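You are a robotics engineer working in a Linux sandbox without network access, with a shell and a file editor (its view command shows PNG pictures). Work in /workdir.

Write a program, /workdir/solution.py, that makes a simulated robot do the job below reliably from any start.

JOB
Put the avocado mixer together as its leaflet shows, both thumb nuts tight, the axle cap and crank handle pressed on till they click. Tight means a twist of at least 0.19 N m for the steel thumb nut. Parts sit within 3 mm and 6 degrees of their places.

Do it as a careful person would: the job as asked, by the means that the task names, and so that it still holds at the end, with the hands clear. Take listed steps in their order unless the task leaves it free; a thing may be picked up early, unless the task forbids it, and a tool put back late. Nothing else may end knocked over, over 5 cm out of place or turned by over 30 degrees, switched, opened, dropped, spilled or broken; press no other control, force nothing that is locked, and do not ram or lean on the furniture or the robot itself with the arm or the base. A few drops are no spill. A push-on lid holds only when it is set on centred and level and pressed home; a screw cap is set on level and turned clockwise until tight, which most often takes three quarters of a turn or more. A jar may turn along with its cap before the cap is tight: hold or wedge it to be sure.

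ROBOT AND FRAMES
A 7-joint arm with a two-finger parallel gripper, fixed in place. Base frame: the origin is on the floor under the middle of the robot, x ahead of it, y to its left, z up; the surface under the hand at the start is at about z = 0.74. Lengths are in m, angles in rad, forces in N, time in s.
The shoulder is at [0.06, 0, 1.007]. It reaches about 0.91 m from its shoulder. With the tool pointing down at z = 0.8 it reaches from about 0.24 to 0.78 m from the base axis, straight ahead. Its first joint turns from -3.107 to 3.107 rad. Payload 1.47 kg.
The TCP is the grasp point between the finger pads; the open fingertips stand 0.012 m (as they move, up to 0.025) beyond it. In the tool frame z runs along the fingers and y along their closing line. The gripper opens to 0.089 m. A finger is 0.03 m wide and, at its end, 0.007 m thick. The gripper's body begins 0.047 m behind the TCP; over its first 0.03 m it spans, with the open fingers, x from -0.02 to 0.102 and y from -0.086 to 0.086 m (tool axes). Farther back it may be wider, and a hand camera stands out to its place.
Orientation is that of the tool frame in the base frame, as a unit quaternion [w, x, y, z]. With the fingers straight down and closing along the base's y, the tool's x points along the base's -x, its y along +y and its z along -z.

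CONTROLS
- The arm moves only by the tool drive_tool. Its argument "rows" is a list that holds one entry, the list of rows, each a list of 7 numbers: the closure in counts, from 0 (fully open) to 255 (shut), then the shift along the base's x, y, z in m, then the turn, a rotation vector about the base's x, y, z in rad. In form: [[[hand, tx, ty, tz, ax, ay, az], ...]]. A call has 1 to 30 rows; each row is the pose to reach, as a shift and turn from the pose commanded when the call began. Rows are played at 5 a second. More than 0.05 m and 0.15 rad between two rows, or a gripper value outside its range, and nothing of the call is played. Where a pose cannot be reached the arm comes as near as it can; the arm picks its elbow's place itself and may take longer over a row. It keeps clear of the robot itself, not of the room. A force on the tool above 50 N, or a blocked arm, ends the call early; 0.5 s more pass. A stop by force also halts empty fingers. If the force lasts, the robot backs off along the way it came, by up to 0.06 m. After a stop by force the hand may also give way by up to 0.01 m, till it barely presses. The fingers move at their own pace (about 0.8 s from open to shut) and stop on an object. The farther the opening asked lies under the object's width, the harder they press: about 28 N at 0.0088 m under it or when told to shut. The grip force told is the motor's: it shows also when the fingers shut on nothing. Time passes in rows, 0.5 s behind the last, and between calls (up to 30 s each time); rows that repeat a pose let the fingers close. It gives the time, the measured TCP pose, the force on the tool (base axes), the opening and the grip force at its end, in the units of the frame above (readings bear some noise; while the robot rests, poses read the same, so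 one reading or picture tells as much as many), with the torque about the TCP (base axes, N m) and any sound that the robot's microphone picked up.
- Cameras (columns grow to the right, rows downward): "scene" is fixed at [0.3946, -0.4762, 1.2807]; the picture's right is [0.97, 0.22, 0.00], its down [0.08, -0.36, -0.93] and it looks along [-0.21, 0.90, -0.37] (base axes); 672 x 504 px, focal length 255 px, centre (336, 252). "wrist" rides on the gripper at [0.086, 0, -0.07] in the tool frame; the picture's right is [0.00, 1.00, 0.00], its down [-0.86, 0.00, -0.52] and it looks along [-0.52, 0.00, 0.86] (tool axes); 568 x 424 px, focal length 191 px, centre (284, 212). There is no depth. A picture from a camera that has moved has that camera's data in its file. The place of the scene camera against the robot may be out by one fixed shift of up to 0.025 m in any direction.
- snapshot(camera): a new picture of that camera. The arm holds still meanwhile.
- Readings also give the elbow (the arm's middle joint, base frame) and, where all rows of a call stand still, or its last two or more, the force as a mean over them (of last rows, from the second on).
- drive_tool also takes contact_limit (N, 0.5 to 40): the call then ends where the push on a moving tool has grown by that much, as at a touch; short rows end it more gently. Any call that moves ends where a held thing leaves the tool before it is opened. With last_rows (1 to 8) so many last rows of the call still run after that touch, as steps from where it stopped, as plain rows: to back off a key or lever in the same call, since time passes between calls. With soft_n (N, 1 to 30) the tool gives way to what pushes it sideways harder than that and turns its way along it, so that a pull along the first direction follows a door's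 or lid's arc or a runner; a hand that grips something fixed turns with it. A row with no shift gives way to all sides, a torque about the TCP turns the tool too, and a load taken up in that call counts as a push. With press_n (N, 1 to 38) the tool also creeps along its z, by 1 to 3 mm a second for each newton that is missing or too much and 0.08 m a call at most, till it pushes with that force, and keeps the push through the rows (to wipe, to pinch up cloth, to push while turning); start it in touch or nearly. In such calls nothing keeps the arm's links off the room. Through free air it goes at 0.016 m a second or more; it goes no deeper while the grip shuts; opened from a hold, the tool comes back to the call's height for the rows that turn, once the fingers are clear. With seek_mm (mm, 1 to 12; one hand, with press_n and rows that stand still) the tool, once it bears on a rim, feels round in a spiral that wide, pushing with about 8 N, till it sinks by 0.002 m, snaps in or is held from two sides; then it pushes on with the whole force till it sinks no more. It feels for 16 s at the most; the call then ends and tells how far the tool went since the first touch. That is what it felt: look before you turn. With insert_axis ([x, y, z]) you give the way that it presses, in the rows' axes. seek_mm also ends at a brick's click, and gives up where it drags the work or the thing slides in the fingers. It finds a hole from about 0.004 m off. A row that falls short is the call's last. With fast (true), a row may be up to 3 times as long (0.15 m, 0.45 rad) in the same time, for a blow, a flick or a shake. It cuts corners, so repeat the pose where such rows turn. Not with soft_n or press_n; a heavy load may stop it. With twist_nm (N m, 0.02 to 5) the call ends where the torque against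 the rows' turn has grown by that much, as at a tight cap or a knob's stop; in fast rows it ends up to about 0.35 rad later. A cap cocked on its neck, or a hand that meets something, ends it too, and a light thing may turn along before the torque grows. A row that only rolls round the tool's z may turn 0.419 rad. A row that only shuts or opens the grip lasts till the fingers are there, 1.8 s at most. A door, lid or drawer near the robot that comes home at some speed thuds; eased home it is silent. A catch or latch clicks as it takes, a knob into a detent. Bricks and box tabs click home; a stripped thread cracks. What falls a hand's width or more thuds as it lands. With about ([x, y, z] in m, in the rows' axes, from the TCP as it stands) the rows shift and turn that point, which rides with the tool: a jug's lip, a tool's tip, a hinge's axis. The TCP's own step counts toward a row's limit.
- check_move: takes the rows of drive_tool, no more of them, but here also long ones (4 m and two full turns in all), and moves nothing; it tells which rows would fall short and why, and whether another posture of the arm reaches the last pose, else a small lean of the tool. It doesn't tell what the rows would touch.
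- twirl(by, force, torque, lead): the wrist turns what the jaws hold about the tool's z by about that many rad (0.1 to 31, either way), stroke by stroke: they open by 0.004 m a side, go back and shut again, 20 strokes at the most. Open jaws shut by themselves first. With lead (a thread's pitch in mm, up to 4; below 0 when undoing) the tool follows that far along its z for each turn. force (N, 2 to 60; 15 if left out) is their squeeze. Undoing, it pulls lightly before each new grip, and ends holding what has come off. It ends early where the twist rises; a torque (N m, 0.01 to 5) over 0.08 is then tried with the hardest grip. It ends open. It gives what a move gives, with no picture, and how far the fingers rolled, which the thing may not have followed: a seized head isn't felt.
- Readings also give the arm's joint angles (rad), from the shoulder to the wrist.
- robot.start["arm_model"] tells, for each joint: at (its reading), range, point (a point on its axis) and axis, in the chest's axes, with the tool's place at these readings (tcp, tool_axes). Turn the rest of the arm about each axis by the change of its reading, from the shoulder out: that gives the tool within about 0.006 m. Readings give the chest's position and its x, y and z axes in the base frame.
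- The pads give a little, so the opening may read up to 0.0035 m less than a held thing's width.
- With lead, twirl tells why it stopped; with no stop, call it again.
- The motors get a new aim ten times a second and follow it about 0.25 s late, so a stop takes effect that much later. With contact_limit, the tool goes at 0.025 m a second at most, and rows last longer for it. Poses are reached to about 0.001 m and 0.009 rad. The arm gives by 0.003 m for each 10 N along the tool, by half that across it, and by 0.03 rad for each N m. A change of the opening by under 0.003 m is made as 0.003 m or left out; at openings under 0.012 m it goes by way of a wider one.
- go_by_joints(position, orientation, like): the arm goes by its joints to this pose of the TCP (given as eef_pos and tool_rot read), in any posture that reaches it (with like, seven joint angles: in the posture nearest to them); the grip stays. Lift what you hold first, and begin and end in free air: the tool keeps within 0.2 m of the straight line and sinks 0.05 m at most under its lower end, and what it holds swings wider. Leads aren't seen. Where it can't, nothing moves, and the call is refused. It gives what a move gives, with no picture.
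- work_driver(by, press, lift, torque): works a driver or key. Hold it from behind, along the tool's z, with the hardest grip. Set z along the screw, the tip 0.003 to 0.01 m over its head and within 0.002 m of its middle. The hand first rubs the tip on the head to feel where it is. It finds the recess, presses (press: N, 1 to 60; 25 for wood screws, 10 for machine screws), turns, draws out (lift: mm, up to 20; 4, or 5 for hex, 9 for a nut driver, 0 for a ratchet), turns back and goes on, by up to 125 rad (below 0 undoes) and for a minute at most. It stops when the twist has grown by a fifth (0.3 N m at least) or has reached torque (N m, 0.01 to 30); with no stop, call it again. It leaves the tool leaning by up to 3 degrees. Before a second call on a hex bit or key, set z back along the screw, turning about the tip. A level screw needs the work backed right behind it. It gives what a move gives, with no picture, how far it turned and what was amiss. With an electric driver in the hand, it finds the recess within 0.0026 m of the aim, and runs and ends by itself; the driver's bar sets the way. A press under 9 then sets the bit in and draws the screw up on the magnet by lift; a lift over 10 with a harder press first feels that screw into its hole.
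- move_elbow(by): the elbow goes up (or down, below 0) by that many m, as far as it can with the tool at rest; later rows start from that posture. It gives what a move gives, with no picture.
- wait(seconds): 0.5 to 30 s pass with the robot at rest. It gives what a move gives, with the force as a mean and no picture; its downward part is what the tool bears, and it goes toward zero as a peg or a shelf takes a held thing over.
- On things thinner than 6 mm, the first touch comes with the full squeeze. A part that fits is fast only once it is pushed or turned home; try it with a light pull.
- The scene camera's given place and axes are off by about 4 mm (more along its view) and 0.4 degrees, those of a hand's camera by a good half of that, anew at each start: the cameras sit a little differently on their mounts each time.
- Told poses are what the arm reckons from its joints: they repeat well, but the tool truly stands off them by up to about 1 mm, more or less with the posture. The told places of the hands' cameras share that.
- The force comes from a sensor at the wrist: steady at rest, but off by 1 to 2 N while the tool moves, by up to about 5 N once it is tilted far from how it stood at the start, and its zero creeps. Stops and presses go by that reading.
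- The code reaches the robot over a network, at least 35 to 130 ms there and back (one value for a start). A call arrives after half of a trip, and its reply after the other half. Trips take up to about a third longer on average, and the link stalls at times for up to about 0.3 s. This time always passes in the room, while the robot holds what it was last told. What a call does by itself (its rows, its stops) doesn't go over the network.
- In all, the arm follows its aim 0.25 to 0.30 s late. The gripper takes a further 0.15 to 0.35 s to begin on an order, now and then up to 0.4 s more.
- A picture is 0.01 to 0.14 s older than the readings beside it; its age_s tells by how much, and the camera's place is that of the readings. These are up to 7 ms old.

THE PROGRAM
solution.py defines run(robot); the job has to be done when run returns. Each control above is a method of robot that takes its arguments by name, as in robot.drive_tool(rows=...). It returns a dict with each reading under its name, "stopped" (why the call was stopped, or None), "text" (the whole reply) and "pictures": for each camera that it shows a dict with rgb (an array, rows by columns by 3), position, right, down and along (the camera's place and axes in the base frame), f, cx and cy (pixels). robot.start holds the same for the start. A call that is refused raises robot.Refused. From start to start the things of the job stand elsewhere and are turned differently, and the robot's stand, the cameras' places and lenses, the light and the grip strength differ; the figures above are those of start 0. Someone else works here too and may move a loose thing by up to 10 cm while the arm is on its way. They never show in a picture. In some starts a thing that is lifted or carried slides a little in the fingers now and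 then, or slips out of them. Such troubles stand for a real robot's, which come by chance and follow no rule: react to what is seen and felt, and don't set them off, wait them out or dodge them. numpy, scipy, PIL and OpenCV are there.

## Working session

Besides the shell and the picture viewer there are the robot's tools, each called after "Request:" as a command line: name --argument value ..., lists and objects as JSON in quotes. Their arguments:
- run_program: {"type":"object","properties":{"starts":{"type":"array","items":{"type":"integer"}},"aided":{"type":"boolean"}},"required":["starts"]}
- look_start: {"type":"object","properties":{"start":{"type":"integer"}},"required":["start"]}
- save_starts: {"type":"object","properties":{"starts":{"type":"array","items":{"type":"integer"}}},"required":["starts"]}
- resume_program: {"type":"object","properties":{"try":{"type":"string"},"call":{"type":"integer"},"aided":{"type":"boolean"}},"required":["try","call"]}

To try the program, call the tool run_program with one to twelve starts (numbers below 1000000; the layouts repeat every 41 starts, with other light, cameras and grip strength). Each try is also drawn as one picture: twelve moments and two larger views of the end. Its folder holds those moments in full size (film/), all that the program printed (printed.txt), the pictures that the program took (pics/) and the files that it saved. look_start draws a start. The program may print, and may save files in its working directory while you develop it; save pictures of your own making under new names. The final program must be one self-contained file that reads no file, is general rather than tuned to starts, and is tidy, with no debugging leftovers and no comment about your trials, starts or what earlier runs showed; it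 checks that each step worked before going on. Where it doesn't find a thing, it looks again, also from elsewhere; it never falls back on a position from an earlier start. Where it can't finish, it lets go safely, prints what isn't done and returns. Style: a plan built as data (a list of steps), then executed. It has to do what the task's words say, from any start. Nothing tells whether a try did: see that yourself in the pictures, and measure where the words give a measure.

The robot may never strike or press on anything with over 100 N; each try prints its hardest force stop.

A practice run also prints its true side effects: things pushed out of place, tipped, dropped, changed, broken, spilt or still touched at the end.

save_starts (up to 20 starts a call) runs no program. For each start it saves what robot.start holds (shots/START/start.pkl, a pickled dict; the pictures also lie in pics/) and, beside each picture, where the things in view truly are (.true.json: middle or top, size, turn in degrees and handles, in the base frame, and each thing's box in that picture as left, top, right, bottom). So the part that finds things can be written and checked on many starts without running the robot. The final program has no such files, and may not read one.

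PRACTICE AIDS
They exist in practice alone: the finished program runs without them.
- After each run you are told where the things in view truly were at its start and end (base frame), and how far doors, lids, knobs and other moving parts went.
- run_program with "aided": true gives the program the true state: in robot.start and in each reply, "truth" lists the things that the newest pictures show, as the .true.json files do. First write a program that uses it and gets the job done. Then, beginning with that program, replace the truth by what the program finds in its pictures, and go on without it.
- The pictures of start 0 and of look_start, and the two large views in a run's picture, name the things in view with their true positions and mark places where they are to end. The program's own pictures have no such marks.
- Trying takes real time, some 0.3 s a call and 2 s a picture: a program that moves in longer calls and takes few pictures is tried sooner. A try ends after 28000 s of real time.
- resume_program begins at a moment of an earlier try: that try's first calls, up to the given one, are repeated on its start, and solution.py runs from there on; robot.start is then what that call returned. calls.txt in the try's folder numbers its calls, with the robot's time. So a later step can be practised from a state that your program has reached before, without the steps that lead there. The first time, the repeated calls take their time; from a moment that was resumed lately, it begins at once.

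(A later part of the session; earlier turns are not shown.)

```bash
cd /workdir/dev; cat src/40_arm.py src/45_relief.py src/50_bench.py src/55_pilot.py
```

```text
# ---------------------------------------------------------------- the arm

class Trouble(Exception):
    """Something did not go as planned; the step may be tried again."""


FULL_OPENING = 88.8 * MM
UPPER_ARM, FOREARM = 0.298, 0.351
ARM_REACH = 0.640
WRIST_RANGE = 2.7
CEILING = 1.15
DOWN_STIFFNESS, SIDE_STIFFNESS = 3300, 6700


def fingertip(opening):
    """How far the fingertips stand beyond the TCP."""
    return np.sqrt(0.054 ** 2 - (opening / 2 - 0.009) ** 2) - 0.0286


def hand_shape(opening):
    """The fingers and the gripper's body in the tool frame."""
    half, tip = opening / 2 / MM, fingertip(opening) / MM
    blocks = box(-28, 28, -53, 53, -155, -47)
    for side in (1, -1):
        for thickness, z0, z1 in ((7, tip - 15, tip), (15, tip - 50, tip - 15), (46, tip - 85, tip - 42)):
            blocks += box(-15.5, 15.5, *sorted((side * half, side * (half + thickness))), z0, z1)
    return Shape(blocks, spacing=6)


def lean_of(tool):
    """The rotation that leans a tool from straight down, and its yaw before that."""
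    lean = turn_between(-UP, tool.axis)
    return lean, bearing(lean.T @ tool.R[:, 0])


def wrist_turn(tool):
    return wrap(lean_of(tool)[1] - azimuth(tool.p))


def wrist_centre(tool):
    return tool.p - 0.247 * tool.axis - 0.076 * lean_of(tool)[0] @ heading(azimuth(tool.p))


def stretch(tool):
    return np.linalg.norm(wrist_centre(tool) - SHOULDER)


def reachable(tool):
    return 0.17 < stretch(tool) < ARM_REACH and abs(wrist_turn(tool)) < WRIST_RANGE


def line(start, goal, step=0.045, swing=0.14):
    count = int(max(1, np.ceil(np.linalg.norm(goal.p - start.p) / step), np.ceil(start.angle_to(goal) / swing)))
    return [start.towards(goal, (i + 1) / count) for i in range(count)]


def arc(start, goal):
    """Poses round the shoulder that keep the last joint within its range."""
    def polar(tool):
        return np.r_[azimuth(tool.p), radius(tool.p), tool.p[2], wrist_turn(tool),
                     turn_vector(lean_of(tool)[0]) @ turn(UP * azimuth(tool.p))]

    a, b = polar(start), polar(goal)
    change = np.abs(b - a)
    count = int(max(1, np.ceil(np.linalg.norm(change[:3] * (max(a[1], b[1]), 1, 1)) / 0.046),
                    np.ceil((change[0] + change[3] + 1.5 * np.linalg.norm(change[4:])) / 0.14)))
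    poses = []
    for az, r, z, roll, *lean in np.linspace(a, b, count + 1)[1:]:
        level = pointing_down(at_height(SHOULDER + r * heading(az), z), az + roll)
        poses.append(level.turned(turn(UP * az) @ lean))
    return poses


def within_reach(tool):
    """The pose, drawn in as far as the reach asks."""
    while stretch(tool) > ARM_REACH and radius(tool.p) > 0.3:
        tool = tool.shifted(-0.004 * heading(azimuth(tool.p)))
    return tool


def climb(tool, height):
    """Poses straight up to that height, as far as the reach allows."""
    count = int(np.ceil(max(0, height - tool.p[2]) / 0.035))
    return [within_reach(Pose(at_height(tool.p, z), tool.R)) for z in np.linspace(tool.p[2], height, count + 1)[1:]]


class Arm:
    """Drives the tool to absolute poses and keeps track of the pose last commanded."""

    def __init__(self, robot):
        self.robot = robot
        self.closure = self.settled = self.clicks = self.held_width = 0
        self.read(robot.start)
        self.aim = self.here

    def read(self, reply):
        w, x, y, z = reply["tool_rot"]
        self.reply, self.stop = reply, str(reply.get("stopped") or "")
        self.here = Pose(reply["eef_pos"], Rotation.from_quat([x, y, z, w]).as_matrix())
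        self.opening = reply["gripper_width"]
        self.force = np.array(reply.get("mean force", reply["wrist_force"]))
        self.clicks += "click" in reply.get("text", "")
        return reply

    def play(self, poses, **options):
        """Plays poses as rows. Returns whether all of them were reached."""
        for first in range(0, len(poses), 30):
            chunk, start = poses[first:first + 30], self.aim
            rows = [[self.closure, *map(float, pose.p - start.p), *map(float, turn_vector(pose.R @ start.R.T))]
                    for pose in chunk]
            reply = self.read(self.robot.drive_tool(rows=[rows], **options))
            self.aim = chunk[-1]
            ended = bool(self.stop or "short by" in reply["text"] or "press_n" in options)
            if ended:
                self.aim = self.stopped_at([start, *chunk]) if "row's line" in self.stop else self.here
                self.settled = 0
            self.check_grip()
            if ended:
                return False
        return True

    def check_grip(self):
        if self.held_width and "left the tool" in self.stop:
            self.opening = self.robot.wait(seconds=1.0)["gripper_width"]
        if self.opening < self.held_width - 2.5 * MM:
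            self.held_width = 0
            raise Trouble("it slipped out of the fingers")

    def stopped_at(self, path):
        nearest = []
        for a, b in zip(path, path[1:]):
            way = np.r_[b.p - a.p, 0.05 * turn_vector(b.R @ a.R.T)]
            gone = np.r_[self.here.p - a.p, 0.05 * turn_vector(self.here.R @ a.R.T)]
            share = np.clip(gone @ way / max(way @ way, 1e-12), 0, 1)
            nearest.append((np.linalg.norm(gone - share * way), a.towards(b, share)))
        return min(nearest, key=lambda entry: entry[0])[1]

    def follow(self, poses):
        """A move through free air. Its end tells more of the commanded pose, which is in doubt after a stop."""
        if not self.play(poses) and (self.stop or np.linalg.norm(self.here.p - poses[-1].p) > 4 * MM
                                     or self.here.angle_to(poses[-1]) > 0.05):
            raise Trouble(f"the arm did not get there ({self.stop or 'out of reach'})")
        self.settled += 1
        slack = np.linalg.norm(self.here.p - self.aim.p) > 2 * MM or self.here.angle_to(self.aim) > 0.015
        self.aim = self.aim.towards(self.here, 0.7 if slack else max(0.12, 1 / (self.settled + 1)))

    def move(self, goal):
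        self.follow(line(self.aim, goal))

    def touch(self, goal, force, via=()):
        """Goes towards the goal until the push grows by that force. Returns whether it got there."""
        path = [self.aim, *via, goal]
        return self.play([pose for a, b in zip(path, path[1:]) for pose in line(a, b, 5 * MM, 0.05)], contact_limit=force)

    def lift(self, height):
        """Straight up, gently. Returns whether the hand came free."""
        goal = within_reach(self.aim.shifted(UP * height))
        return any(self.touch(goal, 12) or not self.stop for _ in range(3))

    def push(self, force, zero):
        """One step towards pressing down with that force and none to the side."""
        load = self.force - zero
        step = 0.8 * flat(load) / SIDE_STIFFNESS - UP * (force - load[2]) / DOWN_STIFFNESS
        self.play([self.aim.shifted(step / 2)] + [self.aim.shifted(step)] * 4)

    def order_opening(self, opening):
        """The fingers will go to that opening with the next move."""
        self.closure = int(np.clip(round((89.5 * MM - opening) / (0.353 * MM)), 0, 255))
        self.opening, self.held_width = opening, 0

    def set_opening(self, opening):
        self.order_opening(opening)
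        self.play([self.aim])

    def rest(self, seconds=0.5):
        self.read(self.robot.wait(seconds=seconds))
        return self.force

    def unwind(self):
        """Rolls the hand away from the end of the last joint's range."""
        last = self.reply["joint angles"][6]
        if abs(last) > 2:
            self.move(self.aim.turned(UP * np.sign(last)))

    def raise_elbow(self):
        if abs(self.reply["joint angles"][2]) > 0.5:
            try:
                self.read(self.robot.move_elbow(by=0.2))
            except self.robot.Refused:
                pass


# ---------------------------------------------------------------- room for the hand

def disc(r):
    return cv2.getStructuringElement(cv2.MORPH_ELLIPSE, (2 * r + 1, 2 * r + 1))


def box_skin(x0, x1, y0, y1, z0, z1, spacing):
    """Points all over a box's faces."""
    ticks = [np.linspace(a, b, int(np.ceil(abs(b - a) / spacing)) + 1) for a, b in ((x0, x1), (y0, y1), (z0, z1))]
    points = np.stack(np.meshgrid(*ticks), -1).reshape(-1, 3)
    return points[((points == (x0, y0, z0)) | (points == (x1, y1, z1))).any(1)] * MM


BODY_SKIN = np.vstack([box_skin(-29, 29, -54, 54, -120, -47, 9), box_skin(28, 112, -17, 17, -112, -64, 9),
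                       box_skin(-60, -28, -22, 22, -130, -83, 11), box_skin(-40, 40, -40, 40, -290, -120, 16)])


@functools.lru_cache(maxsize=100)
def finger_skin(opening):
    half, tip = opening / 2 / MM, fingertip(opening) / MM
    sections = ((0, 7, tip - 15, tip, 3.8), (0, 15, tip - 50, tip - 15, 5), (0, 32, tip - 62, tip - 45, 8),
                (0, 48, tip - 88, tip - 62, 8))
    return np.vstack([box_skin(-15, 15, side * (half + a), side * (half + b), z0, z1, spacing)
                      for side in (1, -1) for a, b, z0, z1, spacing in sections])


def hand_skin(*openings):
    return np.vstack([BODY_SKIN, *map(finger_skin, openings)])


def forearm_skin(tool):
    """Points under the wrist and the forearm, with the elbow up."""
    wrist = wrist_centre(tool)
    span = min(np.linalg.norm(wrist - SHOULDER), UPPER_ARM + FOREARM)
    back = unit(SHOULDER - wrist)
    side = unit(np.cross(back, UP))
    bend = np.arccos(np.clip((span ** 2 + FOREARM ** 2 - UPPER_ARM ** 2) / (2 * span * FOREARM), -1, 1))
    spine = wrist + np.arange(-0.03, 0.26, 0.03)[:, None] * (turn(side * bend) @ back)
    return np.vstack([spine + 0.055 * (np.sin(a) * side - np.cos(a) * UP) for a in (-1.2, -0.6, 0, 0.6, 1.2)])


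def footprint(corners):
    return cv2.convexHull(WORLD.cells(corners)[:, ::-1])


def distance_to(mask):
    return cv2.distanceTransform(np.uint8(mask == 0), cv2.DIST_L2, 5) * WORLD.step


def covered(things):
    mask = np.zeros((WORLD.side, WORLD.side), np.uint8)
    for shape, pose in things:
        for block in shape.blocks:
            cv2.fillConvexPoly(mask, footprint(pose(np.vstack([block.low, block.high]))), 1)
    return mask


def sky(views, things, levels):
    """For each level, the cells through which some view sees bare table or one of the things."""
    empty = np.zeros((len(levels), WORLD.side, WORLD.side), bool)
    for view in views:
        bare = np.uint8(view.colours["table"] > 128) | cv2.dilate(view.outline(things), disc(2))
        bare = cv2.morphologyEx(bare * view.clear, cv2.MORPH_OPEN, disc(2))
        near = WORLD.nearness(view) > 0.65 ** -2
        for layer, level in zip(empty, levels):
            layer |= near & (WORLD.project(view, bare, TABLE + level) > 0)
    return empty


def table_top(views):
    """The cells within the outline of the blue table."""
    blue = cv2.morphologyEx(np.uint8(WORLD.shares(views, "table", [TABLE])[0] > 0.5), cv2.MORPH_OPEN, disc(3))
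    _, labels, stats, _ = cv2.connectedComponentsWithStats(blue)
    areas = stats[1:, cv2.CC_STAT_AREA]
    top = np.zeros_like(blue)
    if len(areas):
        pieces = np.isin(labels, 1 + np.flatnonzero(areas > 0.1 * areas.max()))
        cv2.fillConvexPoly(top, cv2.convexHull(cv2.findNonZero(np.uint8(pieces))), 1)
    return top > 0


def depth_behind(mask):
    """How far each cell of a mask lies behind the mask's edge, as seen from the robot."""
    half = WORLD.side // 2
    polar = cv2.warpPolar(np.uint8(mask), (half, 1440), (half, half), half, cv2.WARP_FILL_OUTLIERS)
    steps = np.arange(half, dtype=np.float32)
    runs = steps - np.maximum.accumulate(np.where(polar > 0, 0, steps), 1)
    return WORLD.step * cv2.warpPolar(runs, mask.shape, (half, half), half, cv2.WARP_INVERSE_MAP | cv2.WARP_FILL_OUTLIERS)


def carve(views, things, top):
    """The heights of all that isn't among the things. What hides the table behind it is taken to lean back."""
    levels = np.array([0, 8, 16, 28, 45, 65, 90, 120, 160, 210, 270]) * MM
    heights, solid = np.zeros(top.shape, np.float32), top
    for empty, level in zip(sky(views, things, levels[:-1]), levels[1:]):
        solid = solid & ~empty
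        heights[solid] = level
    heights = cv2.morphologyEx(heights, cv2.MORPH_OPEN, disc(1))
    return TABLE + np.minimum(heights, np.maximum(0.065, 1.8 * depth_behind(heights > 0)))


class Relief:
    """The heights of all that stands on the table: of the known things exactly, and of everything grown by two margins."""

    def __init__(self, things, ground):
        self.exact = np.full_like(ground, TABLE)
        tops = [pose(np.vstack([block.low, block.high])) for shape, pose in things for block in shape.blocks]
        for corners in sorted(tops, key=lambda points: points[:, 2].max()):
            cv2.fillConvexPoly(self.exact, footprint(corners), float(corners[:, 2].max()))
        self.near = np.maximum(cv2.dilate(self.exact, disc(2)), ground)
        self.wide = cv2.dilate(self.near, disc(7))
        self.ground = ground

    @staticmethod
    def depth(layer, points):
        """How far the deepest of the points lies under a layer's top."""
        return float((WORLD.read(layer, points) - points[:, 2]).max())

    def crowding(self, points):
        """Zero for points in the clear, about one for points close to something, ten or more where they hit it."""
        depths = [self.depth(layer, points) / MM for layer in (self.exact, self.ground, self.near, self.wide)]
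        return float(np.clip(np.array(depths) / (1, 10, 4, 20), 0, (5, 6, 1.5, 1)) @ (10, 1, 1, 1))


# ---------------------------------------------------------------- what is known of the table

class Bench:
    """The parts with their poses, and the lie of the land round them."""

    def __init__(self):
        self.parts = make_parts()
        self.stand = self.parts["stand"]
        self.top = self.bare = self.searched = np.ones((WORLD.side, WORLD.side), bool)
        self.ground = np.full(self.top.shape, TABLE, np.float32)

    def known(self, *skipped):
        return [part for part in self.parts.values() if part.pose and part not in skipped]

    def bulks(self, *skipped):
        return [(part.bulk, part.pose) for part in self.known(*skipped)]

    def screens(self, part):
        """The things that may hide some of a part."""
        return [(other.shape, other.pose) for other in self.known(part) if other.name != "bowl"]

    def relief(self, *skipped):
        return Relief(self.bulks(*skipped), self.ground)

    def note_table(self, views):
        """Limits the search for parts to the table top, a little overhang and what can be reached."""
        self.top = table_top(views)
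        self.bare = sky(views, [], [0])[0] & self.top
        self.searched = (distance_to(self.top) < 0.03) & (distance_to(self.bare) < 0.075) & WORLD.around(SHOULDER, 0.92)

    def note_ground(self, views):
        """Maps what is no part. Where the table shows neither bare nor under a part, there is at least a low rack."""
        standing = [(shape, pose) for shape, pose in self.bulks() if pose(shape.corners)[:, 2].min() < TABLE + 5 * MM]
        self.bare |= cv2.dilate(covered(standing), disc(4)).astype(bool) & self.top
        self.bare = cv2.morphologyEx(np.uint8(self.bare), cv2.MORPH_CLOSE, disc(2)) > 0
        self.ground = carve(views, self.bulks(), self.top)
        self.ground[self.top & ~self.bare & (self.ground < TABLE + RACK * MM)] = TABLE + RACK * MM

    def room(self, *skipped):
        """How far each cell lies from anything but bare table."""
        return distance_to(~self.bare | (covered(self.bulks(*skipped)) > 0))

    def clashes(self, part, pose):
        """Whether a part so posed would lie within another thing."""
        points = pose((part.shape.corners[::5] + part.shape.middle) / 2)
        inside = [shape.distance(other.inverse()(points)) < 1 * MM for shape, other in nearby(self.bulks(part), pose.p)]
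        return bool(inside) and np.any(inside, 0).mean() > 0.3

    def levels(self, part, centre, reach):
        """The heights at which a part may rest near a point, each with the cells where it may."""
        tops = self.relief(part).exact
        slack = disc(4)
        levels = {TABLE: self.searched & (cv2.erode(tops, slack) == TABLE)}
        for level in TABLE + np.array(part.levels) * MM:
            support = np.abs(tops - level) < 2 * MM if level != TABLE + RACK * MM else ~self.bare & (tops == TABLE)
            levels[level] = self.searched & (cv2.dilate(np.uint8(support), slack) > 0)
        wanted = WORLD.around(centre, reach)
        for spot in part.absent:
            wanted &= ~WORLD.around(spot, max(20 * MM, 0.7 * part.shape.size))
        return {level: cells & wanted for level, cells in levels.items() if level == TABLE or cells[wanted].any()}

    def search(self, part, views, centre, reach, spots=7):
        """The best (likeness, pose) of a part within reach of a point, clear of the other things."""
        found = matches(part, views, centre, reach, self.levels(part, centre, reach), self.screens(part), spots)
        return next((entry for entry in found if not self.clashes(part, entry[1])), (0, None))

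    def over_stand(self, point):
        return self.stand.shape.distance(at_height(self.stand.pose.inverse()(point), 5 * MM)[None])[0] < 0

    def move_stand(self, pose):
        """Notes a new pose of the stand, with all that is fitted to it."""
        shift = pose @ self.stand.pose.inverse()
        for part in self.known():
            if part.seat or part is self.stand:
                part.pose = shift @ part.pose

    def guests(self, holder):
        return [part for part in self.parts.values() if part.home and part.home[0] == holder.name and not part.handled]

    def fill_holder(self, holder, views):
        """Turns a holder the way round in which its parts show in their places, and notes them there."""
        guests, options = self.guests(holder), []
        for pose in (holder.pose, holder.pose.turned(UP * HALF)):
            places = [upright(pose(np.array(guest.home[1]) * MM), pose.yaw) for guest in guests]
            fits = [agreement(guest.shape, place, best_views(views, place.p, 4), shifts=grid(3 * MM, 1 * MM)).max()
                    for guest, place in zip(guests, places)]
            options.append((sum(fits), pose, places))
        _, holder.pose, places = max(options, key=lambda option: option[0])
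        for guest, place in zip(guests, places):
            guest.pose = place

    def find_missing(self, views, centre, reach):
        for part in self.parts.values():
            if part.pose is None and (part.handled or not part.home):
                score, pose = self.search(part, views, centre, reach)
                if score > 0.08:
                    part.pose = pose
                    if self.guests(part):
                        self.fill_holder(part, views)


class Pilot:
    """Takes the hand, and the part in it, over all that stands on the table."""

    def __init__(self, arm, bench):
        self.arm, self.bench = arm, bench
        self.part = self.grasp = self.hold = None

    def carry(self, part, grasp=None, hold=None):
        """Notes the part in the fingers, or None, with its grasp and its pose in the tool frame."""
        self.part, self.grasp, self.hold = part, grasp, hold
        self.arm.held_width = self.arm.opening if part else 0

    def loaded(self, skin):
        return np.vstack([skin, self.hold(self.part.bulk.skin)]) if self.part else skin

    def clear_height(self, poses):
        relief, skin = self.bench.relief(), self.loaded(hand_skin(self.arm.opening))
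        return max(pose.p[2] + relief.depth(relief.wide, np.vstack([pose(skin), forearm_skin(pose)])) for pose in poses) + 12 * MM

    def route(self, goal):
        """The way up to a safe height and round to the goal, and the way down to it."""
        start = self.arm.aim
        height = min(start.p[2], goal.p[2])
        if np.linalg.norm(flat(goal.p - start.p)) > 0.15 and not self.part:
            height = max(height, TABLE + 0.2)
        up, down = [start], [goal]
        for _ in range(2):
            height = min(max(height, self.clear_height([up[-1]] + arc(up[-1], down[-1]))), CEILING)
            up, down = [start] + climb(start, height), [goal] + climb(goal, height)
        return up[1:] + [within_reach(pose) for pose in arc(up[-1], down[-1])], down[-2::-1]

    def go(self, goal):
        across, down = self.route(goal)
        self.arm.follow(across + down)

    def go_over(self, goal):
        self.arm.follow(self.route(goal)[0])
        self.arm.raise_elbow()

    def descend(self, goal, force):
        """Comes down on the goal until the push grows by that force. Returns whether it got there."""
        return self.arm.touch(goal, force, climb(goal, self.arm.aim.p[2])[::-1])
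```

```bash
cd /workdir/dev; cat src/60_eye.py devrun.py build.py
```

```text
# ---------------------------------------------------------------- looking

CAMERA = np.array([0.086, 0.0, -0.07])
ANY_HAND = hand_skin(14 * MM, 50 * MM, FULL_OPENING)
SURVEY_HEIGHT = 1.04
SURVEY_RINGS = ((0.42, 90, (62, 34, 6, -22)), (0.63, -90, (-58, -36, -14, 8, 30)))


def first_direction(views):
    """The azimuth at which the views show green things on the blue table."""
    chart = Chart(SHOULDER, 0.9, 0.01)
    green, table = (cv2.blur(chart.shares(views, colour, [TABLE + 0.01])[0], (size, size))
                    for colour, size in (("green", 15), ("table", 41)))
    return azimuth(chart.places().reshape(-1, 3)[np.argmax(green * table)])


class Eye:
    """Takes pictures with the hand camera and keeps the bench true to them."""

    def __init__(self, pilot):
        self.pilot, self.arm, self.bench = pilot, pilot.arm, pilot.bench
        self.correction = Pose()
        self.direction = first_direction([View(picture) for picture in self.arm.robot.start["pictures"].values()])
        self.overview = []

    def shoot(self, with_load=False):
        screens = [(hand_shape(self.arm.opening), self.arm.here)]
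        if self.pilot.part and not with_load:
            screens.append((self.pilot.part.bulk, self.arm.here @ self.pilot.hold))
        return View(self.arm.robot.snapshot(camera="wrist")["pictures"]["wrist"], self.correction, screens)

    def raised(self, tool, relief):
        """The pose, raised till the hand is well clear at any opening."""
        points = np.vstack([tool(self.pilot.loaded(ANY_HAND)), forearm_skin(tool)])
        return tool.shifted(UP * max(0, relief.depth(relief.wide, points) + 13 * MM))

    def viewpoint(self, point, yaw, beyond, height, relief):
        """A tool pose with the camera that high over a point and that far beyond it, or as near to that as can be."""
        for pitch, back in ((0, 0), (14, 0), (28, 0.035), (42, 0.08)):
            tool = pointing_down(np.zeros(3), yaw, pitch * DEG)
            tool = self.raised(tool.shifted(point + (beyond - back) * heading(yaw) + height * UP - tool(CAMERA)), relief)
            if reachable(tool):
                return tool
        return within_reach(self.raised(within_reach(tool), relief))

    def shoot_from(self, tools):
        views = []
        for tool in tools:
            self.pilot.go(tool)
            self.arm.raise_elbow()
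            views.append(self.shoot())
        return views

    def look_at(self, point, height=0.125):
        """Two views of a point, one from above and one aslant."""
        relief, outward = self.bench.relief(), azimuth(point)
        side = np.sign(wrap(lean_of(self.arm.aim)[1] - outward)) or 1
        return self.shoot_from(self.viewpoint(point, outward + way * 35 * DEG, beyond, height, relief)
                               for way, beyond in ((side, 0.055), (-side, 0.0)))

    def look_round(self):
        """Views of the whole table."""
        relief = self.bench.relief()
        self.overview = self.shoot_from(
            within_reach(self.raised(pointing_down(at_height(SHOULDER + r * heading(az), SURVEY_HEIGHT), az + roll * DEG), relief))
            for r, roll, angles in SURVEY_RINGS for az in self.direction + np.array(angles) * DEG)
        self.bench.note_table(self.overview)

    def find_stand(self):
        stand = self.bench.stand
        for direction in (self.direction, 45 * DEG, -45 * DEG, 110 * DEG, -110 * DEG):
            self.direction = direction
            self.look_round()
            score, pose = self.bench.search(stand, self.overview, SHOULDER + 0.45 * heading(direction), 0.6)
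            if score > 0.08:
                break
        else:
            raise Trouble("the stand is nowhere to be seen")
        if abs(wrap(azimuth(pose.p) - self.direction)) > 15 * DEG:
            self.direction = azimuth(pose.p)
            self.look_round()
        self.correction = calibrate([(stand.shape, pose, np.array([4, 4, 0.01, 0.01, 0.01, 2]))], best_views(self.overview, pose.p, 5))
        self.apply_correction(self.overview)
        stand.pose = refine(stand.shape, upright(at_height(pose.p, TABLE), pose.yaw), best_views(self.overview, pose.p, 5), ON_TABLE)

    def apply_correction(self, views):
        for view in views:
            view.pose = view.told @ self.correction

    def take_stock(self):
        """Finds all loose things in the overview and maps the rest."""
        for part in self.bench.known(self.bench.stand):
            if not part.seat:
                part.pose = None
        self.bench.find_missing(self.overview, SHOULDER + 0.45 * heading(self.direction), 0.6)
        self.bench.note_ground(self.overview)

    def calibrate(self):
        """Finds the camera's offset by rolling the hand close over a bar."""
        bench, stand = self.bench, self.bench.stand
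        for bar in (bench.parts["top plate"], bench.parts["gear deck"]):
            if bar.pose:
                relief, outward = bench.relief(), azimuth(bar.middle)
                views = self.shoot_from(self.raised(pointing_down(bar.middle + 0.06 * UP, outward + roll * DEG), relief)
                                        for roll in (-135, -45, 45, 135))
                if self.examine(bar, views):
                    things = [(stand.shape, stand.pose, np.array(ON_TABLE)), (bar.shape, bar.pose, np.array([3, 3, 3, 2, 2, 2]))]
                    self.correction = calibrate(things, views + best_views(self.overview, stand.pose.p, 6))
                    return self.apply_correction(self.overview)

    def examine(self, part, views):
        """Measures a part where it is thought to be. Returns whether it is there."""
        bench, spot = self.bench, part.middle
        others = nearby(bench.screens(part), spot)
        if (part.home and not part.handled) or bench.over_stand(spot):
            levels = [part.pose.p[2]]
            turns = [part.pose.turned(UP * angle * DEG) for angle in (range(-6, 7, 3) if part.period == HALF else [0])]
            pose = slide(part.shape, turns, views, grid(12 * MM, 1 * MM), others)
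        else:
            levels = TABLE + np.array([0, *part.levels]) * MM
            score, pose = bench.search(part, views, spot, 0.025, spots=2)
            log("   search", part.name, "%.2f" % score)  #D
            if score < 0.12 or (score < 0.5 and self.mistaken(part, score, views)):
                return False
        part.pose = measure(part, pose, views, others, levels)
        part.fit = agreement(part.shape, part.pose, views, others)
        return part.fit > 0.27

    def mistaken(self, part, score, views):
        """Whether another loose part fits better where this one is thought to be; that one is then noted there."""
        spot, part.pose = part.middle, None
        for rival in self.bench.parts.values():
            if rival.colour == part.colour and rival.shape is not part.shape and rival.grips and not (rival.seat or rival.home):
                better, pose = self.bench.search(rival, views, spot, 0.015, spots=1)
                if better > 1.1 * score and np.linalg.norm(pose(rival.shape.middle) - spot) < 0.015:
                    rival.pose, rival.absent = pose, []
                    return True
        return False

    def relocate(self, part, views, centre, reach):
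        """Looks for a part round a point; one that came in a holder is first sought by that."""
        bench = self.bench
        part.pose = None
        if part.home and not part.handled:
            holder = bench.parts[part.home[0]]
            for guest in bench.guests(holder):
                guest.pose = None
            score, pose = bench.search(holder, views, centre, reach + 0.05)
            if score > 0.08:
                holder.pose = pose
                bench.fill_holder(holder, views)
        else:
            score, pose = bench.search(part, views, centre, reach)
            part.pose = pose if score > 0.06 else None

    def locate(self, part):
        """Finds the exact pose of a loose part, looking ever more widely if it isn't where it was."""
        for attempt in range(9):
            if attempt in (1, 2) and part.last_seen is not None:
                self.relocate(part, self.look_at(at_height(part.last_seen, TABLE), 0.17 + 0.06 * attempt), part.last_seen, 0.15 * attempt)
            elif attempt in (4, 7):
                part.absent, part.handled = [], part.handled or attempt == 7
                self.direction += (5 if attempt == 4 else -10) * DEG
                self.look_round()
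                self.take_stock()
            elif attempt:
                self.relocate(part, self.overview, SHOULDER + 0.45 * heading(self.direction), 0.6)
            if part.pose:
                spot = part.middle
                if self.examine(part, self.look_at(at_height(spot, part.pose(part.shape.corners)[:, 2].max()))):
                    part.absent, part.last_seen = [], part.middle
                    return
                log("   not at", part.name, spot.round(3), attempt)  #D
                part.pose, part.last_seen = None, spot if attempt == 0 else part.last_seen
                part.absent += [spot] if attempt else []
        raise Trouble("it is nowhere to be seen")

    def still_there(self, part):
        """Whether a new picture shows the part where it was measured."""
        views, others = [self.shoot()], nearby(self.bench.screens(part), part.middle)
        shifts = grid(8 * MM, 0.8 * MM)
        scores = agreement(part.shape, part.pose, views, others, shifts)
        close = scores[np.linalg.norm(shifts, axis=1) < 2.5 * MM].max()
        log("   there? %.2f of %.2f, fit %.2f" % (close, scores.max(), part.fit), (shifts[scores.argmax()] / MM).round(1))  #D
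        return close > max(0.85 * scores.max(), 0.45 * part.fit)

    def check_hold(self):
        """Corrects the pose of the part in the fingers, if a picture shows that it has slid."""
        pilot, tool, view = self.pilot, self.arm.here, self.shoot(with_load=True)
        shape, pivot, believed = pilot.part.shape, pilot.grasp.contact, tool @ pilot.hold
        spread = (1, 2, 0.5, 2, 2, 0.3) if pilot.grasp.grip.wall else (0.7, 0.5, 0.5, 0.3, 1.5, 0.3)
        turns = [believed.turned(tool.R[:, 1] * angle * DEG, believed(pivot)) for angle in range(-16, 17, 2)]
        slid = slide(shape, turns, [view], np.arange(-14, 4)[:, None] * MM * UP)
        kept, slid = (refine(shape, pose, [view], spread, pivot=pivot, axes=tool.R, reaches=(3, 2, 1.5, 1.5)) for pose in (believed, slid))
        scores = [agreement(shape, pose, [view]) for pose in (kept, slid)]
        pose = slid if scores[1] > 1.15 * scores[0] else kept
        log("   hold %.2f %.2f" % tuple(scores), *(((p(pivot) - believed(pivot)) @ tool.R / MM).round(1) for p in (kept, slid)), *((turn_vector(p.R @ believed.R.T) @ tool.R / DEG).round(1) for p in (kept, slid)))  #D
        if pilot.grasp.grip.wall or np.linalg.norm(pose(shape.corners) - believed(shape.corners), axis=1).max() > 2 * MM:
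            pilot.hold = tool.inverse() @ pose
        view.clear &= 1 - view.outline([(pilot.part.bulk, pose)])
        return view

    def stand_fit(self, pose, views):
        fitted = [(part.shape, pose @ part.seat) for part in self.bench.known() if part.seat]
        return agreement(self.bench.stand.shape, pose, views, fitted)

    def stand_stayed(self, view):
        stand = self.bench.stand
        scores = [self.stand_fit(stand.pose.shifted(shift), [view]) for shift in grid(1.5 * MM, 1.5 * MM)]
        log("   stand stayed? %.2f of %.2f" % (max(scores), stand.fit))  #D
        return max(scores) > 0.5 * stand.fit

    def track_stand(self, views, reach=3 * MM):
        """Measures the stand anew, and seeks it farther off if it isn't within reach of where it was."""
        bench, stand = self.bench, self.bench.stand
        fitted = [(part.shape, part.pose) for part in bench.known() if part.seat]
        turns = [stand.pose.turned(UP * angle) for angle in np.linspace(-1, 1, 2 * int(reach / (2 * MM)) + 1) * reach / 0.12]
        pose = refine(stand.shape, slide(stand.shape, turns, views, grid(reach, 1.5 * MM), fitted), views, ON_TABLE, fitted)
        if self.stand_fit(pose, views) < 0.7 * stand.fit:
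            found = matches(stand, views, stand.pose.p, 0.14, {TABLE: bench.searched}, [], 3)
            poses = [upright(at_height(other.p, TABLE), pose.yaw + wrap(other.yaw - pose.yaw, HALF)) for _, other in found]
            pose = max([pose] + [refine(stand.shape, other, views, ON_TABLE) for other in poses], key=lambda p: self.stand_fit(p, views))
        jump = np.linalg.norm(pose(stand.shape.corners) - stand.pose(stand.shape.corners), axis=1).max()
        bench.move_stand(pose if jump > 1.2 * MM or not stand.fit else stand.pose.towards(pose, 0.5))
        stand.fit = self.stand_fit(stand.pose, views)
        log("   stand jump %.1f fit %.2f" % (jump / MM, stand.fit))  #D

    def inspect(self, x=0.0, reach=3 * MM):
        """Looks at the stand, about x along it, and measures it and the parts on it that guide others."""
        bench, stand = self.bench, self.bench.stand
        top = max([TABLE + 0.12] + [part.top[2] for part in bench.known() if part.seat])
        views = self.look_at(at_height(stand.pose(EX * x), top), 0.13)
        self.track_stand(views, reach)
        for part in bench.known():
            if part.seat and part.name in GUIDES:
                start = upright(stand.pose(part.seat.p), part.pose.yaw)
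                spread = (0.7, 0.7, 0.7, 1, 1, 5) if part.name != "gear deck" else (0.7, 0.7, 0.7, 0.5, 0.2, 0.3)
                part.pose = refine(part.shape, start, views, spread, bench.screens(part), pivot=np.zeros(3), reaches=(3, 2, 1.5, 1.5))
        return views

    def seated(self, part, seat, views):
        """Whether the views show a part on its seat. If they show it off its seat, it is noted there."""
        others = nearby(self.bench.screens(part), seat.p)
        high = slide(part.shape, [seat], views, np.arange(3, 80)[:, None] * MM * UP, others)
        poses = [refine(part.shape, pose, views, (1.5, 1.5, 2, 2, 2, 4 if part.period else 0.01), others) for pose in (seat, high)]
        scores = [agreement(part.shape, pose, views, others) for pose in poses]
        best = int(scores[1] > 1.15 * scores[0])
        log("   seated? %.2f %.2f" % tuple(scores), *(((p.p - seat.p) / MM).round(1) for p in poses), "tilt %.1f" % (poses[best].tilt / DEG))  #D
        part.pose, part.fit = poses[best] if scores[best] > 0.22 else None, scores[best]
        return bool(part.pose) and np.linalg.norm(part.pose.p - seat.p) < 2.8 * MM and part.pose.tilt < 5 * DEG
import pickle,os,time,sys
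RESUME=None
STOP=None
LOG=open('log.txt','w',buffering=1)
DEV={'calls':0,'truth':[],'t':0,'robot':None}
TN={'stand':'mixer stand','bowl':'mixer bowl','paddle':'mashing paddle','bushing':'brass bushing','first sleeve':'spacer sleeve','second sleeve':'spacer sleeve','first nut':'steel thumb nut','second nut':'steel thumb nut','cap':'axle cap','handle':'crank handle'}
def log(*a):
    print(*a,file=LOG)
    if 'TROUBLE' in str(a[0]): print('[%s c%d]'%(DEV.get('part'),DEV['calls']),*[str(x)[:90] for x in a])
def _wrap(robot):
    for name in ('drive_tool','snapshot','wait','move_elbow','twirl','check_move'):
        def f(*a,_f=getattr(robot,name),_n=name,**k):
            DEV['calls']+=1; r=_f(*a,**k); DEV['t']=r.get('time_s',DEV['t'])
            if _n=='snapshot': DEV['truth']=r.get('truth',[]); DEV['pics']=DEV.get('pics',0)+1
            for l in r['text'].split('\n'):
                if any(w in l for w in('sound','click','thud','crack','short by')): log('     >>',DEV['calls'],l[:160])
            if r.get('stopped') and not any(w in r['stopped'] for w in('as much as was asked','torque grew')): log('     >>',DEV['calls'],r['stopped'][:160])
            return r
        setattr(robot,name,f)
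def dev_err(part,pose):
    tr=[t for t in DEV['truth'] if t['name']==TN.get(part.name,part.name)]
    if not tr or pose is None: return ''
    c=pose(part.shape.corners); c=(c.min(0)+c.max(0))/2
    t=min(tr,key=lambda t:np.linalg.norm(c-t['centre']))
    return 'ERR %s tilt %.0f/%s'%(((c-t['centre'])/MM).round(1),pose.tilt/DEG,t.get('tilt'))+(' dyaw %.1f'%(wrap(pose.yaw-t['yaw']*DEG,part.period)/DEG) if part.period else '')
def _after(cls,name,fn):
    old=getattr(cls,name)
    def f(self,*a,**k):
        r=old(self,*a,**k); fn(self,r,*a); return r
    setattr(cls,name,f)
_after(Eye,'locate',lambda s,r,p:log('   located c%d p%d'%(DEV['calls'],DEV['pics']),p.middle.round(3),'r %.2f fit %.2f'%(radius(p.middle),p.fit),dev_err(p,p.pose)))
_after(Eye,'check_hold',lambda s,r:log('   in hand c%d p%d'%(DEV['calls'],DEV['pics']),dev_err(s.pilot.part,s.arm.here@s.pilot.hold)))
_after(Eye,'seated',lambda s,r,p,seat,v:log('   seat c%d p%d'%(DEV['calls'],DEV['pics']),dev_err(p,seat),'stand',dev_err(s.bench.stand,s.bench.stand.pose)))
_after(Eye,'calibrate',lambda s,r:log('calibration',(s.correction.p/MM).round(2),(turn_vector(s.correction.R)/MM).round(1),'missing',[p.name for p in s.bench.parts.values() if not p.pose]))
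def _raw(p): return p and (p.p,p.R)
def _pose(r): return r and Pose(*r)
def dev_step(F,left):
    DEV['part']=left[0].part; B=F.bench; k=len(PLAN)-len(left)
    log('== %d %s call %d t=%.0f cpu=%.0f'%(k,left[0].part,DEV['calls'],DEV['t'],time.process_time()))
    if 'maps' not in DEV: DEV['maps']=1; np.savez_compressed('maps.npz',top=B.top,bare=B.bare,searched=B.searched,ground=B.ground)
    pickle.dump(dict(k=k,calls=DEV['calls'],pics=DEV.get('pics',0),t=DEV['t'],corr=_raw(F.eye.correction),direction=F.eye.direction,closure=F.arm.closure,aim=_raw(F.arm.aim),
        parts={n:(_raw(p.pose),_raw(p.seat),p.handled,p.fit,p.last_seen) for n,p in B.parts.items()}),open(f'state{k}.pkl','wb'))
    if STOP is not None and k>=STOP: raise SystemExit
def dev_resume(F,left):
    robot=F.arm.robot; _wrap(robot)
    if robot.start['time_s']<1: return False
    import glob
    S=[(pickle.load(open(f,'rb')),f) for f in sorted(glob.glob('/workdir/runs/*/state*.pkl'),key=os.path.getmtime) if int(f.split('/')[3][:3])>17]
    S=[(s,f) for s,f in S if abs(s['t']-robot.start['time_s'])<.35 and np.linalg.norm(s['aim'][0]-F.arm.here.p)<.004]
    s,f=S[-1]; B=F.bench; M=np.load(os.path.dirname(f)+'/maps.npz')
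    B.top,B.bare,B.searched,B.ground=(M[k] for k in('top','bare','searched','ground'))
    for n,(po,se,h,fit,ls) in s['parts'].items():
        p=B.parts[n]; p.pose,p.seat,p.handled,p.fit,p.last_seen=_pose(po),_pose(se),h,fit,ls
    F.eye.correction,F.eye.direction,F.arm.closure,F.arm.aim=_pose(s['corr']),s['direction'],s['closure'],_pose(s['aim'])
    DEV.update(calls=s['calls'],pics=s['pics'],t=s['t']); del left[:s['k']]; log('resumed',f); return True
def dev_end(F):
    import resource
    print('t=%.0f calls=%d cpu=%.0f mem=%dM'%(DEV['t'],DEV['calls'],time.process_time(),resource.getrusage(0).ru_maxrss/1024))
import glob,sys,os,re
os.chdir('/workdir/dev')
src=''.join(open(f).read() for f in sorted(glob.glob('src/*.py')))
if '--final' in sys.argv:
    out=''.join(re.sub(r'  #F$','',l.rstrip('\n'))+'\n' for l in src.splitlines(True) if not l.rstrip().endswith('#D'))
else:
    out=''.join(l for l in src.splitlines(True) if not l.rstrip().endswith('#F'))+'\n\n'+open('devrun.py').read()+'\n'+'\n'.join(a if '=' in a else open(a).read() for a in sys.argv[1:])+'\n'
compile(out,'solution.py','exec')
open('../solution.py','w').write(out)
```

```bash
cd /workdir/dev; cat src/70_grasp.py src/90_plan.py
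```

```text
# ---------------------------------------------------------------- choosing grasps

PAD = 15
HIT = 10
MILD = (0, 8, -8, 16, -16, 24, -24)
STEEP = MILD + (34, -34, 45, -45, 55, -55)
ANY_PITCH = STEEP + tuple(sign * pitch for pitch in (40, 50, 70, 90, 110, 125, 135, 145, 180) for sign in (1, -1))
MOST_LEAN = 58 * DEG


@dataclass
class Grasp:
    """A tool pose in a part's frame, and the middle of the contact there. Grasps of one kind differ only in their direction."""
    grip: Grip
    tool: Pose
    contact: np.ndarray
    kind: tuple

    @property
    def width(self):
        return self.grip.width * MM

    @property
    def opened(self):
        return min(self.width + 12 * MM, FULL_OPENING)

    @property
    def eased(self):
        return max(self.width + 7 * MM, 14 * MM)


def cheapest(options, surcharge, enough):
    """Of (cost, option) pairs, the (total, result) with the least total. surcharge gives an option's
    further cost and its result; it is called for the cheap ones first, until enough of them were possible."""
    best, possible = (np.inf, None), 0
    for cost, option in sorted(options, key=lambda entry: entry[0]):
        if cost >= best[0] or possible >= enough:
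            break
        extra, result = surcharge(option)
        possible += extra < np.inf
        if cost + extra < best[0]:
            best = cost + extra, result
    return best


def pad_places(grip, pitch):
    """Ways to lay the pads on a grip's line at that pitch: (cost, z at which the line meets the pads' end,
    place along that end, z of the contact's middle)."""
    low, high = grip.span
    way = np.sign(np.cos(pitch))
    drift = way * np.sin(pitch)
    for depth, along in itertools.product((0, 1.5, 4, 8, -4), (0, 7, -7, 13, -13)):
        first, last = max(0, -depth), min((PAD - np.sign(drift) * along) / max(abs(drift), 1e-9), high - low - depth)
        middle = (first + last) / 2
        aside = abs(along + drift * middle)
        if last - first >= 4 and aside < 11.5 and (depth >= 0 or not grip.wall):
            z = low + depth if way > 0 else high - depth
            yield 5 / (last - first) - 5 / (high - low) + (aside / PAD) ** 2 + 0.03 * abs(depth), z, along, z + way * middle


def grasps(part, grips, pitches):
    """(cost, grasp) for the ways to take a part with the fingers closing about level."""
    for grip, pitch in itertools.product(grips, np.array(pitches) * DEG):
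        frame, places = Pose(R=lying(grip.roll, 0)), list(pad_places(grip, pitch))
        up = (part.pose @ frame).R[2]
        level = bearing(up) + 90 * DEG if grip.closings == ALL_ROUND and np.hypot(*up[:2]) > 0.05 else 0
        for closing in np.array(grip.closings) * DEG + level:
            tool = pointing_down(np.zeros(3), closing + 90 * DEG, pitch).turned(grip.wall * DEG * unit(np.cross(UP, [*grip.at, 0])))
            if abs(tool.R[:, 1] @ up) < np.sin((32 if grip.closings == FLATS else 12) * DEG) and tool.axis @ up < -np.cos(MOST_LEAN):
                for cost, z, along, middle in places:
                    tip = np.array([along * MM, 0, fingertip(grip.width * MM)])
                    pose = frame @ tool.shifted(np.array([*grip.at, z]) * MM - tool.R @ tip)
                    kind = tuple(np.round(pose.inverse()([UP, -UP]).ravel(), 4))
                    cost += min(abs(pitch) / (12 * DEG), 3) + 2 * (tool.axis @ up + 1) + (0 if grip.wall else abs(grip.at[0]) / 20)
                    yield cost, Grasp(grip, pose, frame(np.array([*grip.at, middle]) * MM), kind)


def fingers_pass(part, grasp):
    """Whether the fingers get straight down to a grasp without meeting the part itself."""
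    if grasp.grip.wall:
        return True
    fingers = grasp.tool(finger_skin(grasp.opened))
    points = np.vstack([grasp.tool(finger_skin(grasp.width + 4 * MM))] + [fingers + part.pose.R[2] * h * MM for h in (5, 11, 18, 26, 35)])
    points = points[np.linalg.norm(points - part.shape.middle, axis=1) < part.shape.size + 2 * MM]
    return not len(points) or part.shape.distance(points).min() > 0.9 * MM


def awkwardness(tool, skin, relief, lift):
    """What speaks against a tool pose from which the hand has to rise by lift; infinite if it is ruled out."""
    if not (reachable(tool) and reachable(tool.shifted(UP * lift))):
        return np.inf
    crowding = relief.crowding(np.vstack([tool(skin), forearm_skin(tool)]) - UP * MM)
    strain = float(ramp(stretch(tool.shifted(UP * lift)), ARM_REACH - 0.02, ARM_REACH) + 3 * ramp(stretch(tool), 0.3, 0.17)
                   + 2 * ramp(abs(wrist_turn(tool)), 2.0, WRIST_RANGE))
    return crowding + strain + 0.1 * abs(wrist_turn(tool)) if crowding < HIT else np.inf


class Planner:
    """Finds a grasp that suits a part both where it lies and where it is to go."""

    def __init__(self, bench):
        self.bench = bench

    def plan(self, part, grips, pitches, places, lift, any_turn):
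        """The best (grasp, tool pose at the destination), or None. places(grasp) lists (cost, tool pose) there.
        any_turn: it doesn't matter how the part is turned about its axis there."""
        relief, known = self.bench.relief(part), {}

        def surcharge(grasp):
            tool = part.pose @ grasp.tool
            if not reachable(tool) or (any_turn and known.get(grasp.kind, (0,))[0] == np.inf):
                return np.inf, None
            cost = awkwardness(tool, hand_skin(grasp.width, grasp.opened), relief, 0.035)
            if cost == np.inf or not fingers_pass(part, grasp):
                return np.inf, None
            cost += sum(3 for failed in part.failed if tool.angle_to(failed) < 25 * DEG)
            if not (any_turn and grasp.kind in known):
                skin = hand_skin(grasp.width, grasp.eased)
                known[grasp.kind] = cheapest(places(grasp), lambda there: (awkwardness(there, skin, relief, lift), there), 30)
            return cost + known[grasp.kind][0], (grasp, known[grasp.kind][1])

        best = cheapest(grasps(part, grips, pitches), surcharge, 60)
        log("   plan", part.name, len(pitches), "%.1f" % best[0], *(["pitch %.0f" % (np.arctan2(best[1][0].tool.R[2, 0], -best[1][0].tool.R[2, 2]) / DEG), best[1][0].grip.width, (best[1][0].contact / MM).round(1), "roll %.0f %.0f" % (wrist_turn(part.pose @ best[1][0].tool) / DEG, wrist_turn(best[1][1]) / DEG)] if best[1] else []))  #D
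        return best[1]

    def to_seat(self, part, seat, entry, pitches):
        """A plan to bring a part straight down on its seat, turned any way that its symmetry allows."""
        relief, skin = self.bench.relief(part), seat(part.bulk.skin)
        inward = -heading(azimuth(seat.p))
        lift = max(entry, *(relief.depth(relief.exact, skin + inward * gap) for gap in (0.02, 0.04, 0.06))) + 10 * MM
        seats = [seat @ upright(np.zeros(3), yaw) for yaw in np.arange(0, FULL - 0.01, part.period or 15 * DEG)]
        return self.plan(part, part.grips, pitches, lambda grasp: [(0, turned @ grasp.tool) for turned in seats], lift, not part.period)

    def free_spots(self, part, near):
        """Bare spots within easy reach, in various turns, on which a part can be set down: (cost, further cost
        of taking it up again aslant if it lies with its top along the spot's x, pose of the spot)."""
        room, places, relief = self.bench.room(part), WORLD.places(), self.bench.relief(part)
        spare = room - np.linalg.norm((part.bulk.corners - part.bulk.middle)[:, :2], axis=1).max()
        reach = np.linalg.norm((places - SHOULDER)[..., :2], axis=-1)
        cost = 3 * np.linalg.norm(places - flat(near), axis=-1) + 2 * ramp(spare, 0.06, 0.005) + 2 * ramp(reach, 0.6, 0.68)
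        cost[(spare < 5 * MM) | (reach < 0.36) | (reach > 0.68)] = np.inf
        aslant, skin, spots = pointing_down((0.02, 0, 0.03), HALF, 54 * DEG), hand_skin(40 * MM), []
        while len(spots) < 7 * 12 and cost.min() < np.inf:
            cell = np.unravel_index(np.argmin(cost), cost.shape)
            for yaw in np.arange(12) * 30 * DEG:
                spot = upright(at_height(places[cell], TABLE), yaw)
                spots.append((float(cost[cell]), min(awkwardness(spot @ aslant, skin, relief, 0.035), 20), spot))
            cost[WORLD.around(places[cell], 0.06)] = np.inf
        return spots

    @staticmethod
    def rests_on(part, grasp, spots, rest):
        """(cost, tool pose) for setting a grasped part on these spots in that way of lying, from a little height if need be."""
        turns = [lying(*rest)] if part.period > HEX else [turn(grasp.tool.R[:, 1] * sign * rest[1] * DEG) for sign in (1, -1)]
        pose = Pose(R=min(turns, key=lambda rotation: rotation[2] @ grasp.tool.axis))
        standing = pose.tilt < 25 * DEG
        pose = pose.turned(UP * (0 if standing else -bearing(pose.axis)))
        tool = pose.shifted(-at_height(pose(part.shape.middle), pose(part.shape.corners)[:, 2].min())) @ grasp.tool
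        drop = max(0, 1.5 * MM - tool(hand_skin(grasp.width, grasp.opened))[:, 2].min())
        if drop > (7 if standing else 13) * MM or tool.axis[2] > -np.cos(MOST_LEAN) or abs(tool.R[2, 1]) > 0.35:
            return []
        return [(cost + 0.5 * drop / MM + (0 if standing else again), spot @ tool.shifted(UP * drop)) for cost, again, spot in spots]

    def to_table(self, part):
        """A plan to set a part down within easy reach, as upright as one move can make it."""
        spots = self.free_spots(part, part.middle)
        for rest in sorted(part.rests, key=lambda angles: np.hypot(*angles)):
            plan = self.plan(part, [*part.grips, *part.spare], ANY_PITCH,
                             lambda grasp: self.rests_on(part, grasp, spots, rest), 0.04, part.period <= HEX)
            if plan:
                return plan

    def out_of_hand(self, part, grasp, near):
        """A tool pose in which the part in the fingers can be set down, or None."""
        relief, skin, spots = self.bench.relief(), hand_skin(grasp.width, grasp.opened), self.free_spots(part, near)
        places = [(cost + np.hypot(*rest) / 20, tool) for rest in part.rests for cost, tool in self.rests_on(part, grasp, spots, rest)]
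        return cheapest(places, lambda tool: (awkwardness(tool, skin, relief, 0.04), tool), 30)[1]

    def to_press(self, point, opening):
        """A tool pose with the fingertips on a point, or None."""
        relief, skin, options = self.bench.relief(), hand_skin(opening), []
        for roll, pitch in itertools.product(range(-120, 121, 15), (0, 10, 20, 30)):
            tool = pointing_down(np.zeros(3), azimuth(point) + roll * DEG, pitch * DEG)
            options.append((pitch / 4, tool.shifted(point - tool((-PAD * MM if pitch else 0, 0, fingertip(opening))))))
        return cheapest(options, lambda tool: (awkwardness(tool.shifted(UP * 3 * MM), skin, relief, 0.03), tool), 40)[1]

    def to_screw(self, nut):
        """The first tool pose and the angle of the longest clockwise stroke that there is room for, or None."""
        relief, grip, strokes = self.bench.relief(nut), nut.grips[0], []
        skin, seat = hand_skin(grip.width * MM, (grip.width + 7) * MM), self.bench.stand.pose(nut.seat.p)
        for pitch in (0, 10, 20, 28, 36):
            tool = pointing_down(np.zeros(3), 0, pitch * DEG)
            tool = tool.shifted(UP * 4.5 * MM - tool((-min(pitch / 2.5, 11) * MM, 0, fingertip(grip.width * MM))))
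            tool = tool.shifted(UP * (4.5 * MM - tool(finger_skin(grip.width * MM))[:, 2].min()))
            tools = [upright(seat, azimuth(seat) + roll * DEG) @ tool for roll in range(130, -131, -5)]
            free = [reachable(pose.shifted(UP * 0.02)) and relief.depth(relief.near, pose(skin)) < 0 for pose in tools]
            for clear, run in itertools.groupby(range(len(tools)), free.__getitem__):
                run = list(run)
                if clear and len(run) > 6:
                    strokes.append((min(len(run), 16) - pitch / 4 + len(run) / 100, tools[run[0]], (len(run) - 1) * 5 * DEG))
        return max(strokes, key=lambda stroke: stroke[0])[1:] if strokes else None


# ---------------------------------------------------------------- bringing the stand within reach

EASY_REACH = 0.64
TRAIL = 0.17
PULL = 0.02


def post_of(pose, side):
    return pose(side * POST * MM * EX)


def overreach(pose):
    return max(0, *(radius(post_of(pose, side)) - EASY_REACH for side in (1, -1)))


def trailed(pose, side, shift):
    """The stand's pose after a short pull at one of its posts, which it follows like a trailer."""
    axis = unit(TRAIL * side * pose.R[:, 0] + shift)
    return upright(post_of(pose, side) + shift - POST * MM * axis, bearing(side * axis))


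def plan_pulls(bench):
    """The (side, direction) of the pulls that bring both posts as near as the room on the table allows."""
    start, room = bench.stand.pose, bench.room(bench.stand)
    outline = along_ring(bench.stand.shape.blocks[0].low, 8 * MM)[0]
    least = min(12 * MM, WORLD.read(room, start(outline)).min())
    beam = [(overreach(start), 0, start, [])]
    best = (overreach(start) - 8 * MM, [])
    for _ in range(16):
        grown = {}
        for (_, effort, pose, moves), side, angle in itertools.product(beam, (1, -1), np.arange(12) * 30 * DEG):
            new = trailed(pose, side, PULL * heading(angle))
            if radius(post_of(pose, side)) < 0.79 and WORLD.read(room, new(outline)).min() >= least:
                same = moves and moves[-1][0] == side and abs(wrap(moves[-1][1] - angle)) < 40 * DEG
                spent = effort + (1 if same else 4) * MM
                entry = (overreach(new) + spent, spent, new, moves + [(side, angle)])
                key = (*np.round(new.p[:2] / 0.012), round(new.yaw / (5 * DEG)))
                grown[key] = min(grown.get(key, entry), entry, key=lambda option: option[0])
        beam = sorted(grown.values(), key=lambda option: option[0])[:50]
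        if beam and beam[0][0] < best[0]:
            best = beam[0][0], beam[0][3]
    return best[1]


def pulling_pose(bench, side, shift):
    """A tool pose that holds a post for a pull, with the pads across the pull where the reach allows; or None."""
    post, relief, skin = post_of(bench.stand.pose, side), bench.relief(), hand_skin(30 * MM)
    options = []
    for roll, pitch in itertools.product(range(-105, 106, 15), (0, 10, 20, 30, 38)):
        tool = pointing_down(np.zeros(3), azimuth(post) + roll * DEG, pitch * DEG)
        tool = tool.shifted(post + UP * 0.13 - tool((-pitch / 3.5 * MM, 0, fingertip(8 * MM))))
        options.append((pitch / 15 + 2 * abs(heading(azimuth(post) + roll * DEG) @ unit(shift)), tool))
    return cheapest(options, lambda tool: (awkwardness(tool, skin, relief, 0.065) if reachable(tool.shifted(shift + UP * 0.065))
                                           else np.inf, tool), 40)[1]


# ---------------------------------------------------------------- the leaflet

PLAN = [
    Step("bowl", "stand", (0, 0, 10), 4),
    Step("paddle", "stand", (0, 0, 14), 18),
    Step("splash guard", "paddle", (0, 0, 66), 74),
    Step("gear deck", "stand", (0, 0, 112), 70),
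    Step("bushing", "paddle", (0, 0, 100), 40, finish="press_in", short=7.5),
    Step("short axle", "gear deck", (32, 0, 2), 10),
    Step("crank axle", "gear deck", (64, 0, 1.5), 10, yaw=30),
    Step("small gear", "paddle", (0, 0, 118), 22, keyed=True),
    Step("double gear", "short axle", (0, 0, 10), 43),
    Step("drive gear", "crank axle", (0, 0, 10.5), 81, keyed=True),
    Step("first sleeve", "stand", (-POST, 0, 124), 58),
    Step("second sleeve", "stand", (POST, 0, 124), 58),
    Step("top plate", "stand", (0, 0, 162), 43),
    Step("first nut", "stand", (-POST, 0, 168), 14, finish="screw_on", short=7),
    Step("second nut", "stand", (POST, 0, 168), 14, finish="screw_on", short=7),
    Step("crank arm", "crank axle", (0, 0, 54.5), 37, yaw=180, keyed=True),
    Step("handle", "crank arm", (52, 0, 25.5), 16.5, finish="click_on", short=6),
    Step("cap", "crank axle", (0, 0, 80.5), 10.5, finish="click_on", short=4),
]
TRIES = 5


def attempt(fitter, action, *arguments):
    """Tries an action a few times, freeing the hand after each trouble. Returns the last trouble, or None."""
    for _ in range(TRIES):
        try:
            return action(*arguments)
        except (Trouble, fitter.arm.robot.Refused) as error:
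            trouble = error
            log("  TROUBLE", error)  #D
        for _ in range(2):
            try:
                fitter.recover()
                break
            except (Trouble, fitter.arm.robot.Refused):
                log("  TROUBLE in recover")  #D
                continue
    return trouble


def run(robot):
    fitter = Fitter(robot)
    left = list(PLAN)
    trouble = None if dev_resume(fitter, left) else attempt(fitter, fitter.prepare)  #D
    trouble = attempt(fitter, fitter.prepare)  #F
    while left and not trouble:
        dev_step(fitter, left)  #D
        trouble = attempt(fitter, fitter.fit, left[0])
        if not trouble:
            left.pop(0)
    attempt(fitter, fitter.withdraw)
    dev_end(fitter)  #D
    if left:
        print(f"Stopped at the {left[0].part}: {trouble}. Not fitted: {', '.join(step.part for step in left)}.")
    else:
        print("The mixer is put together.")
```

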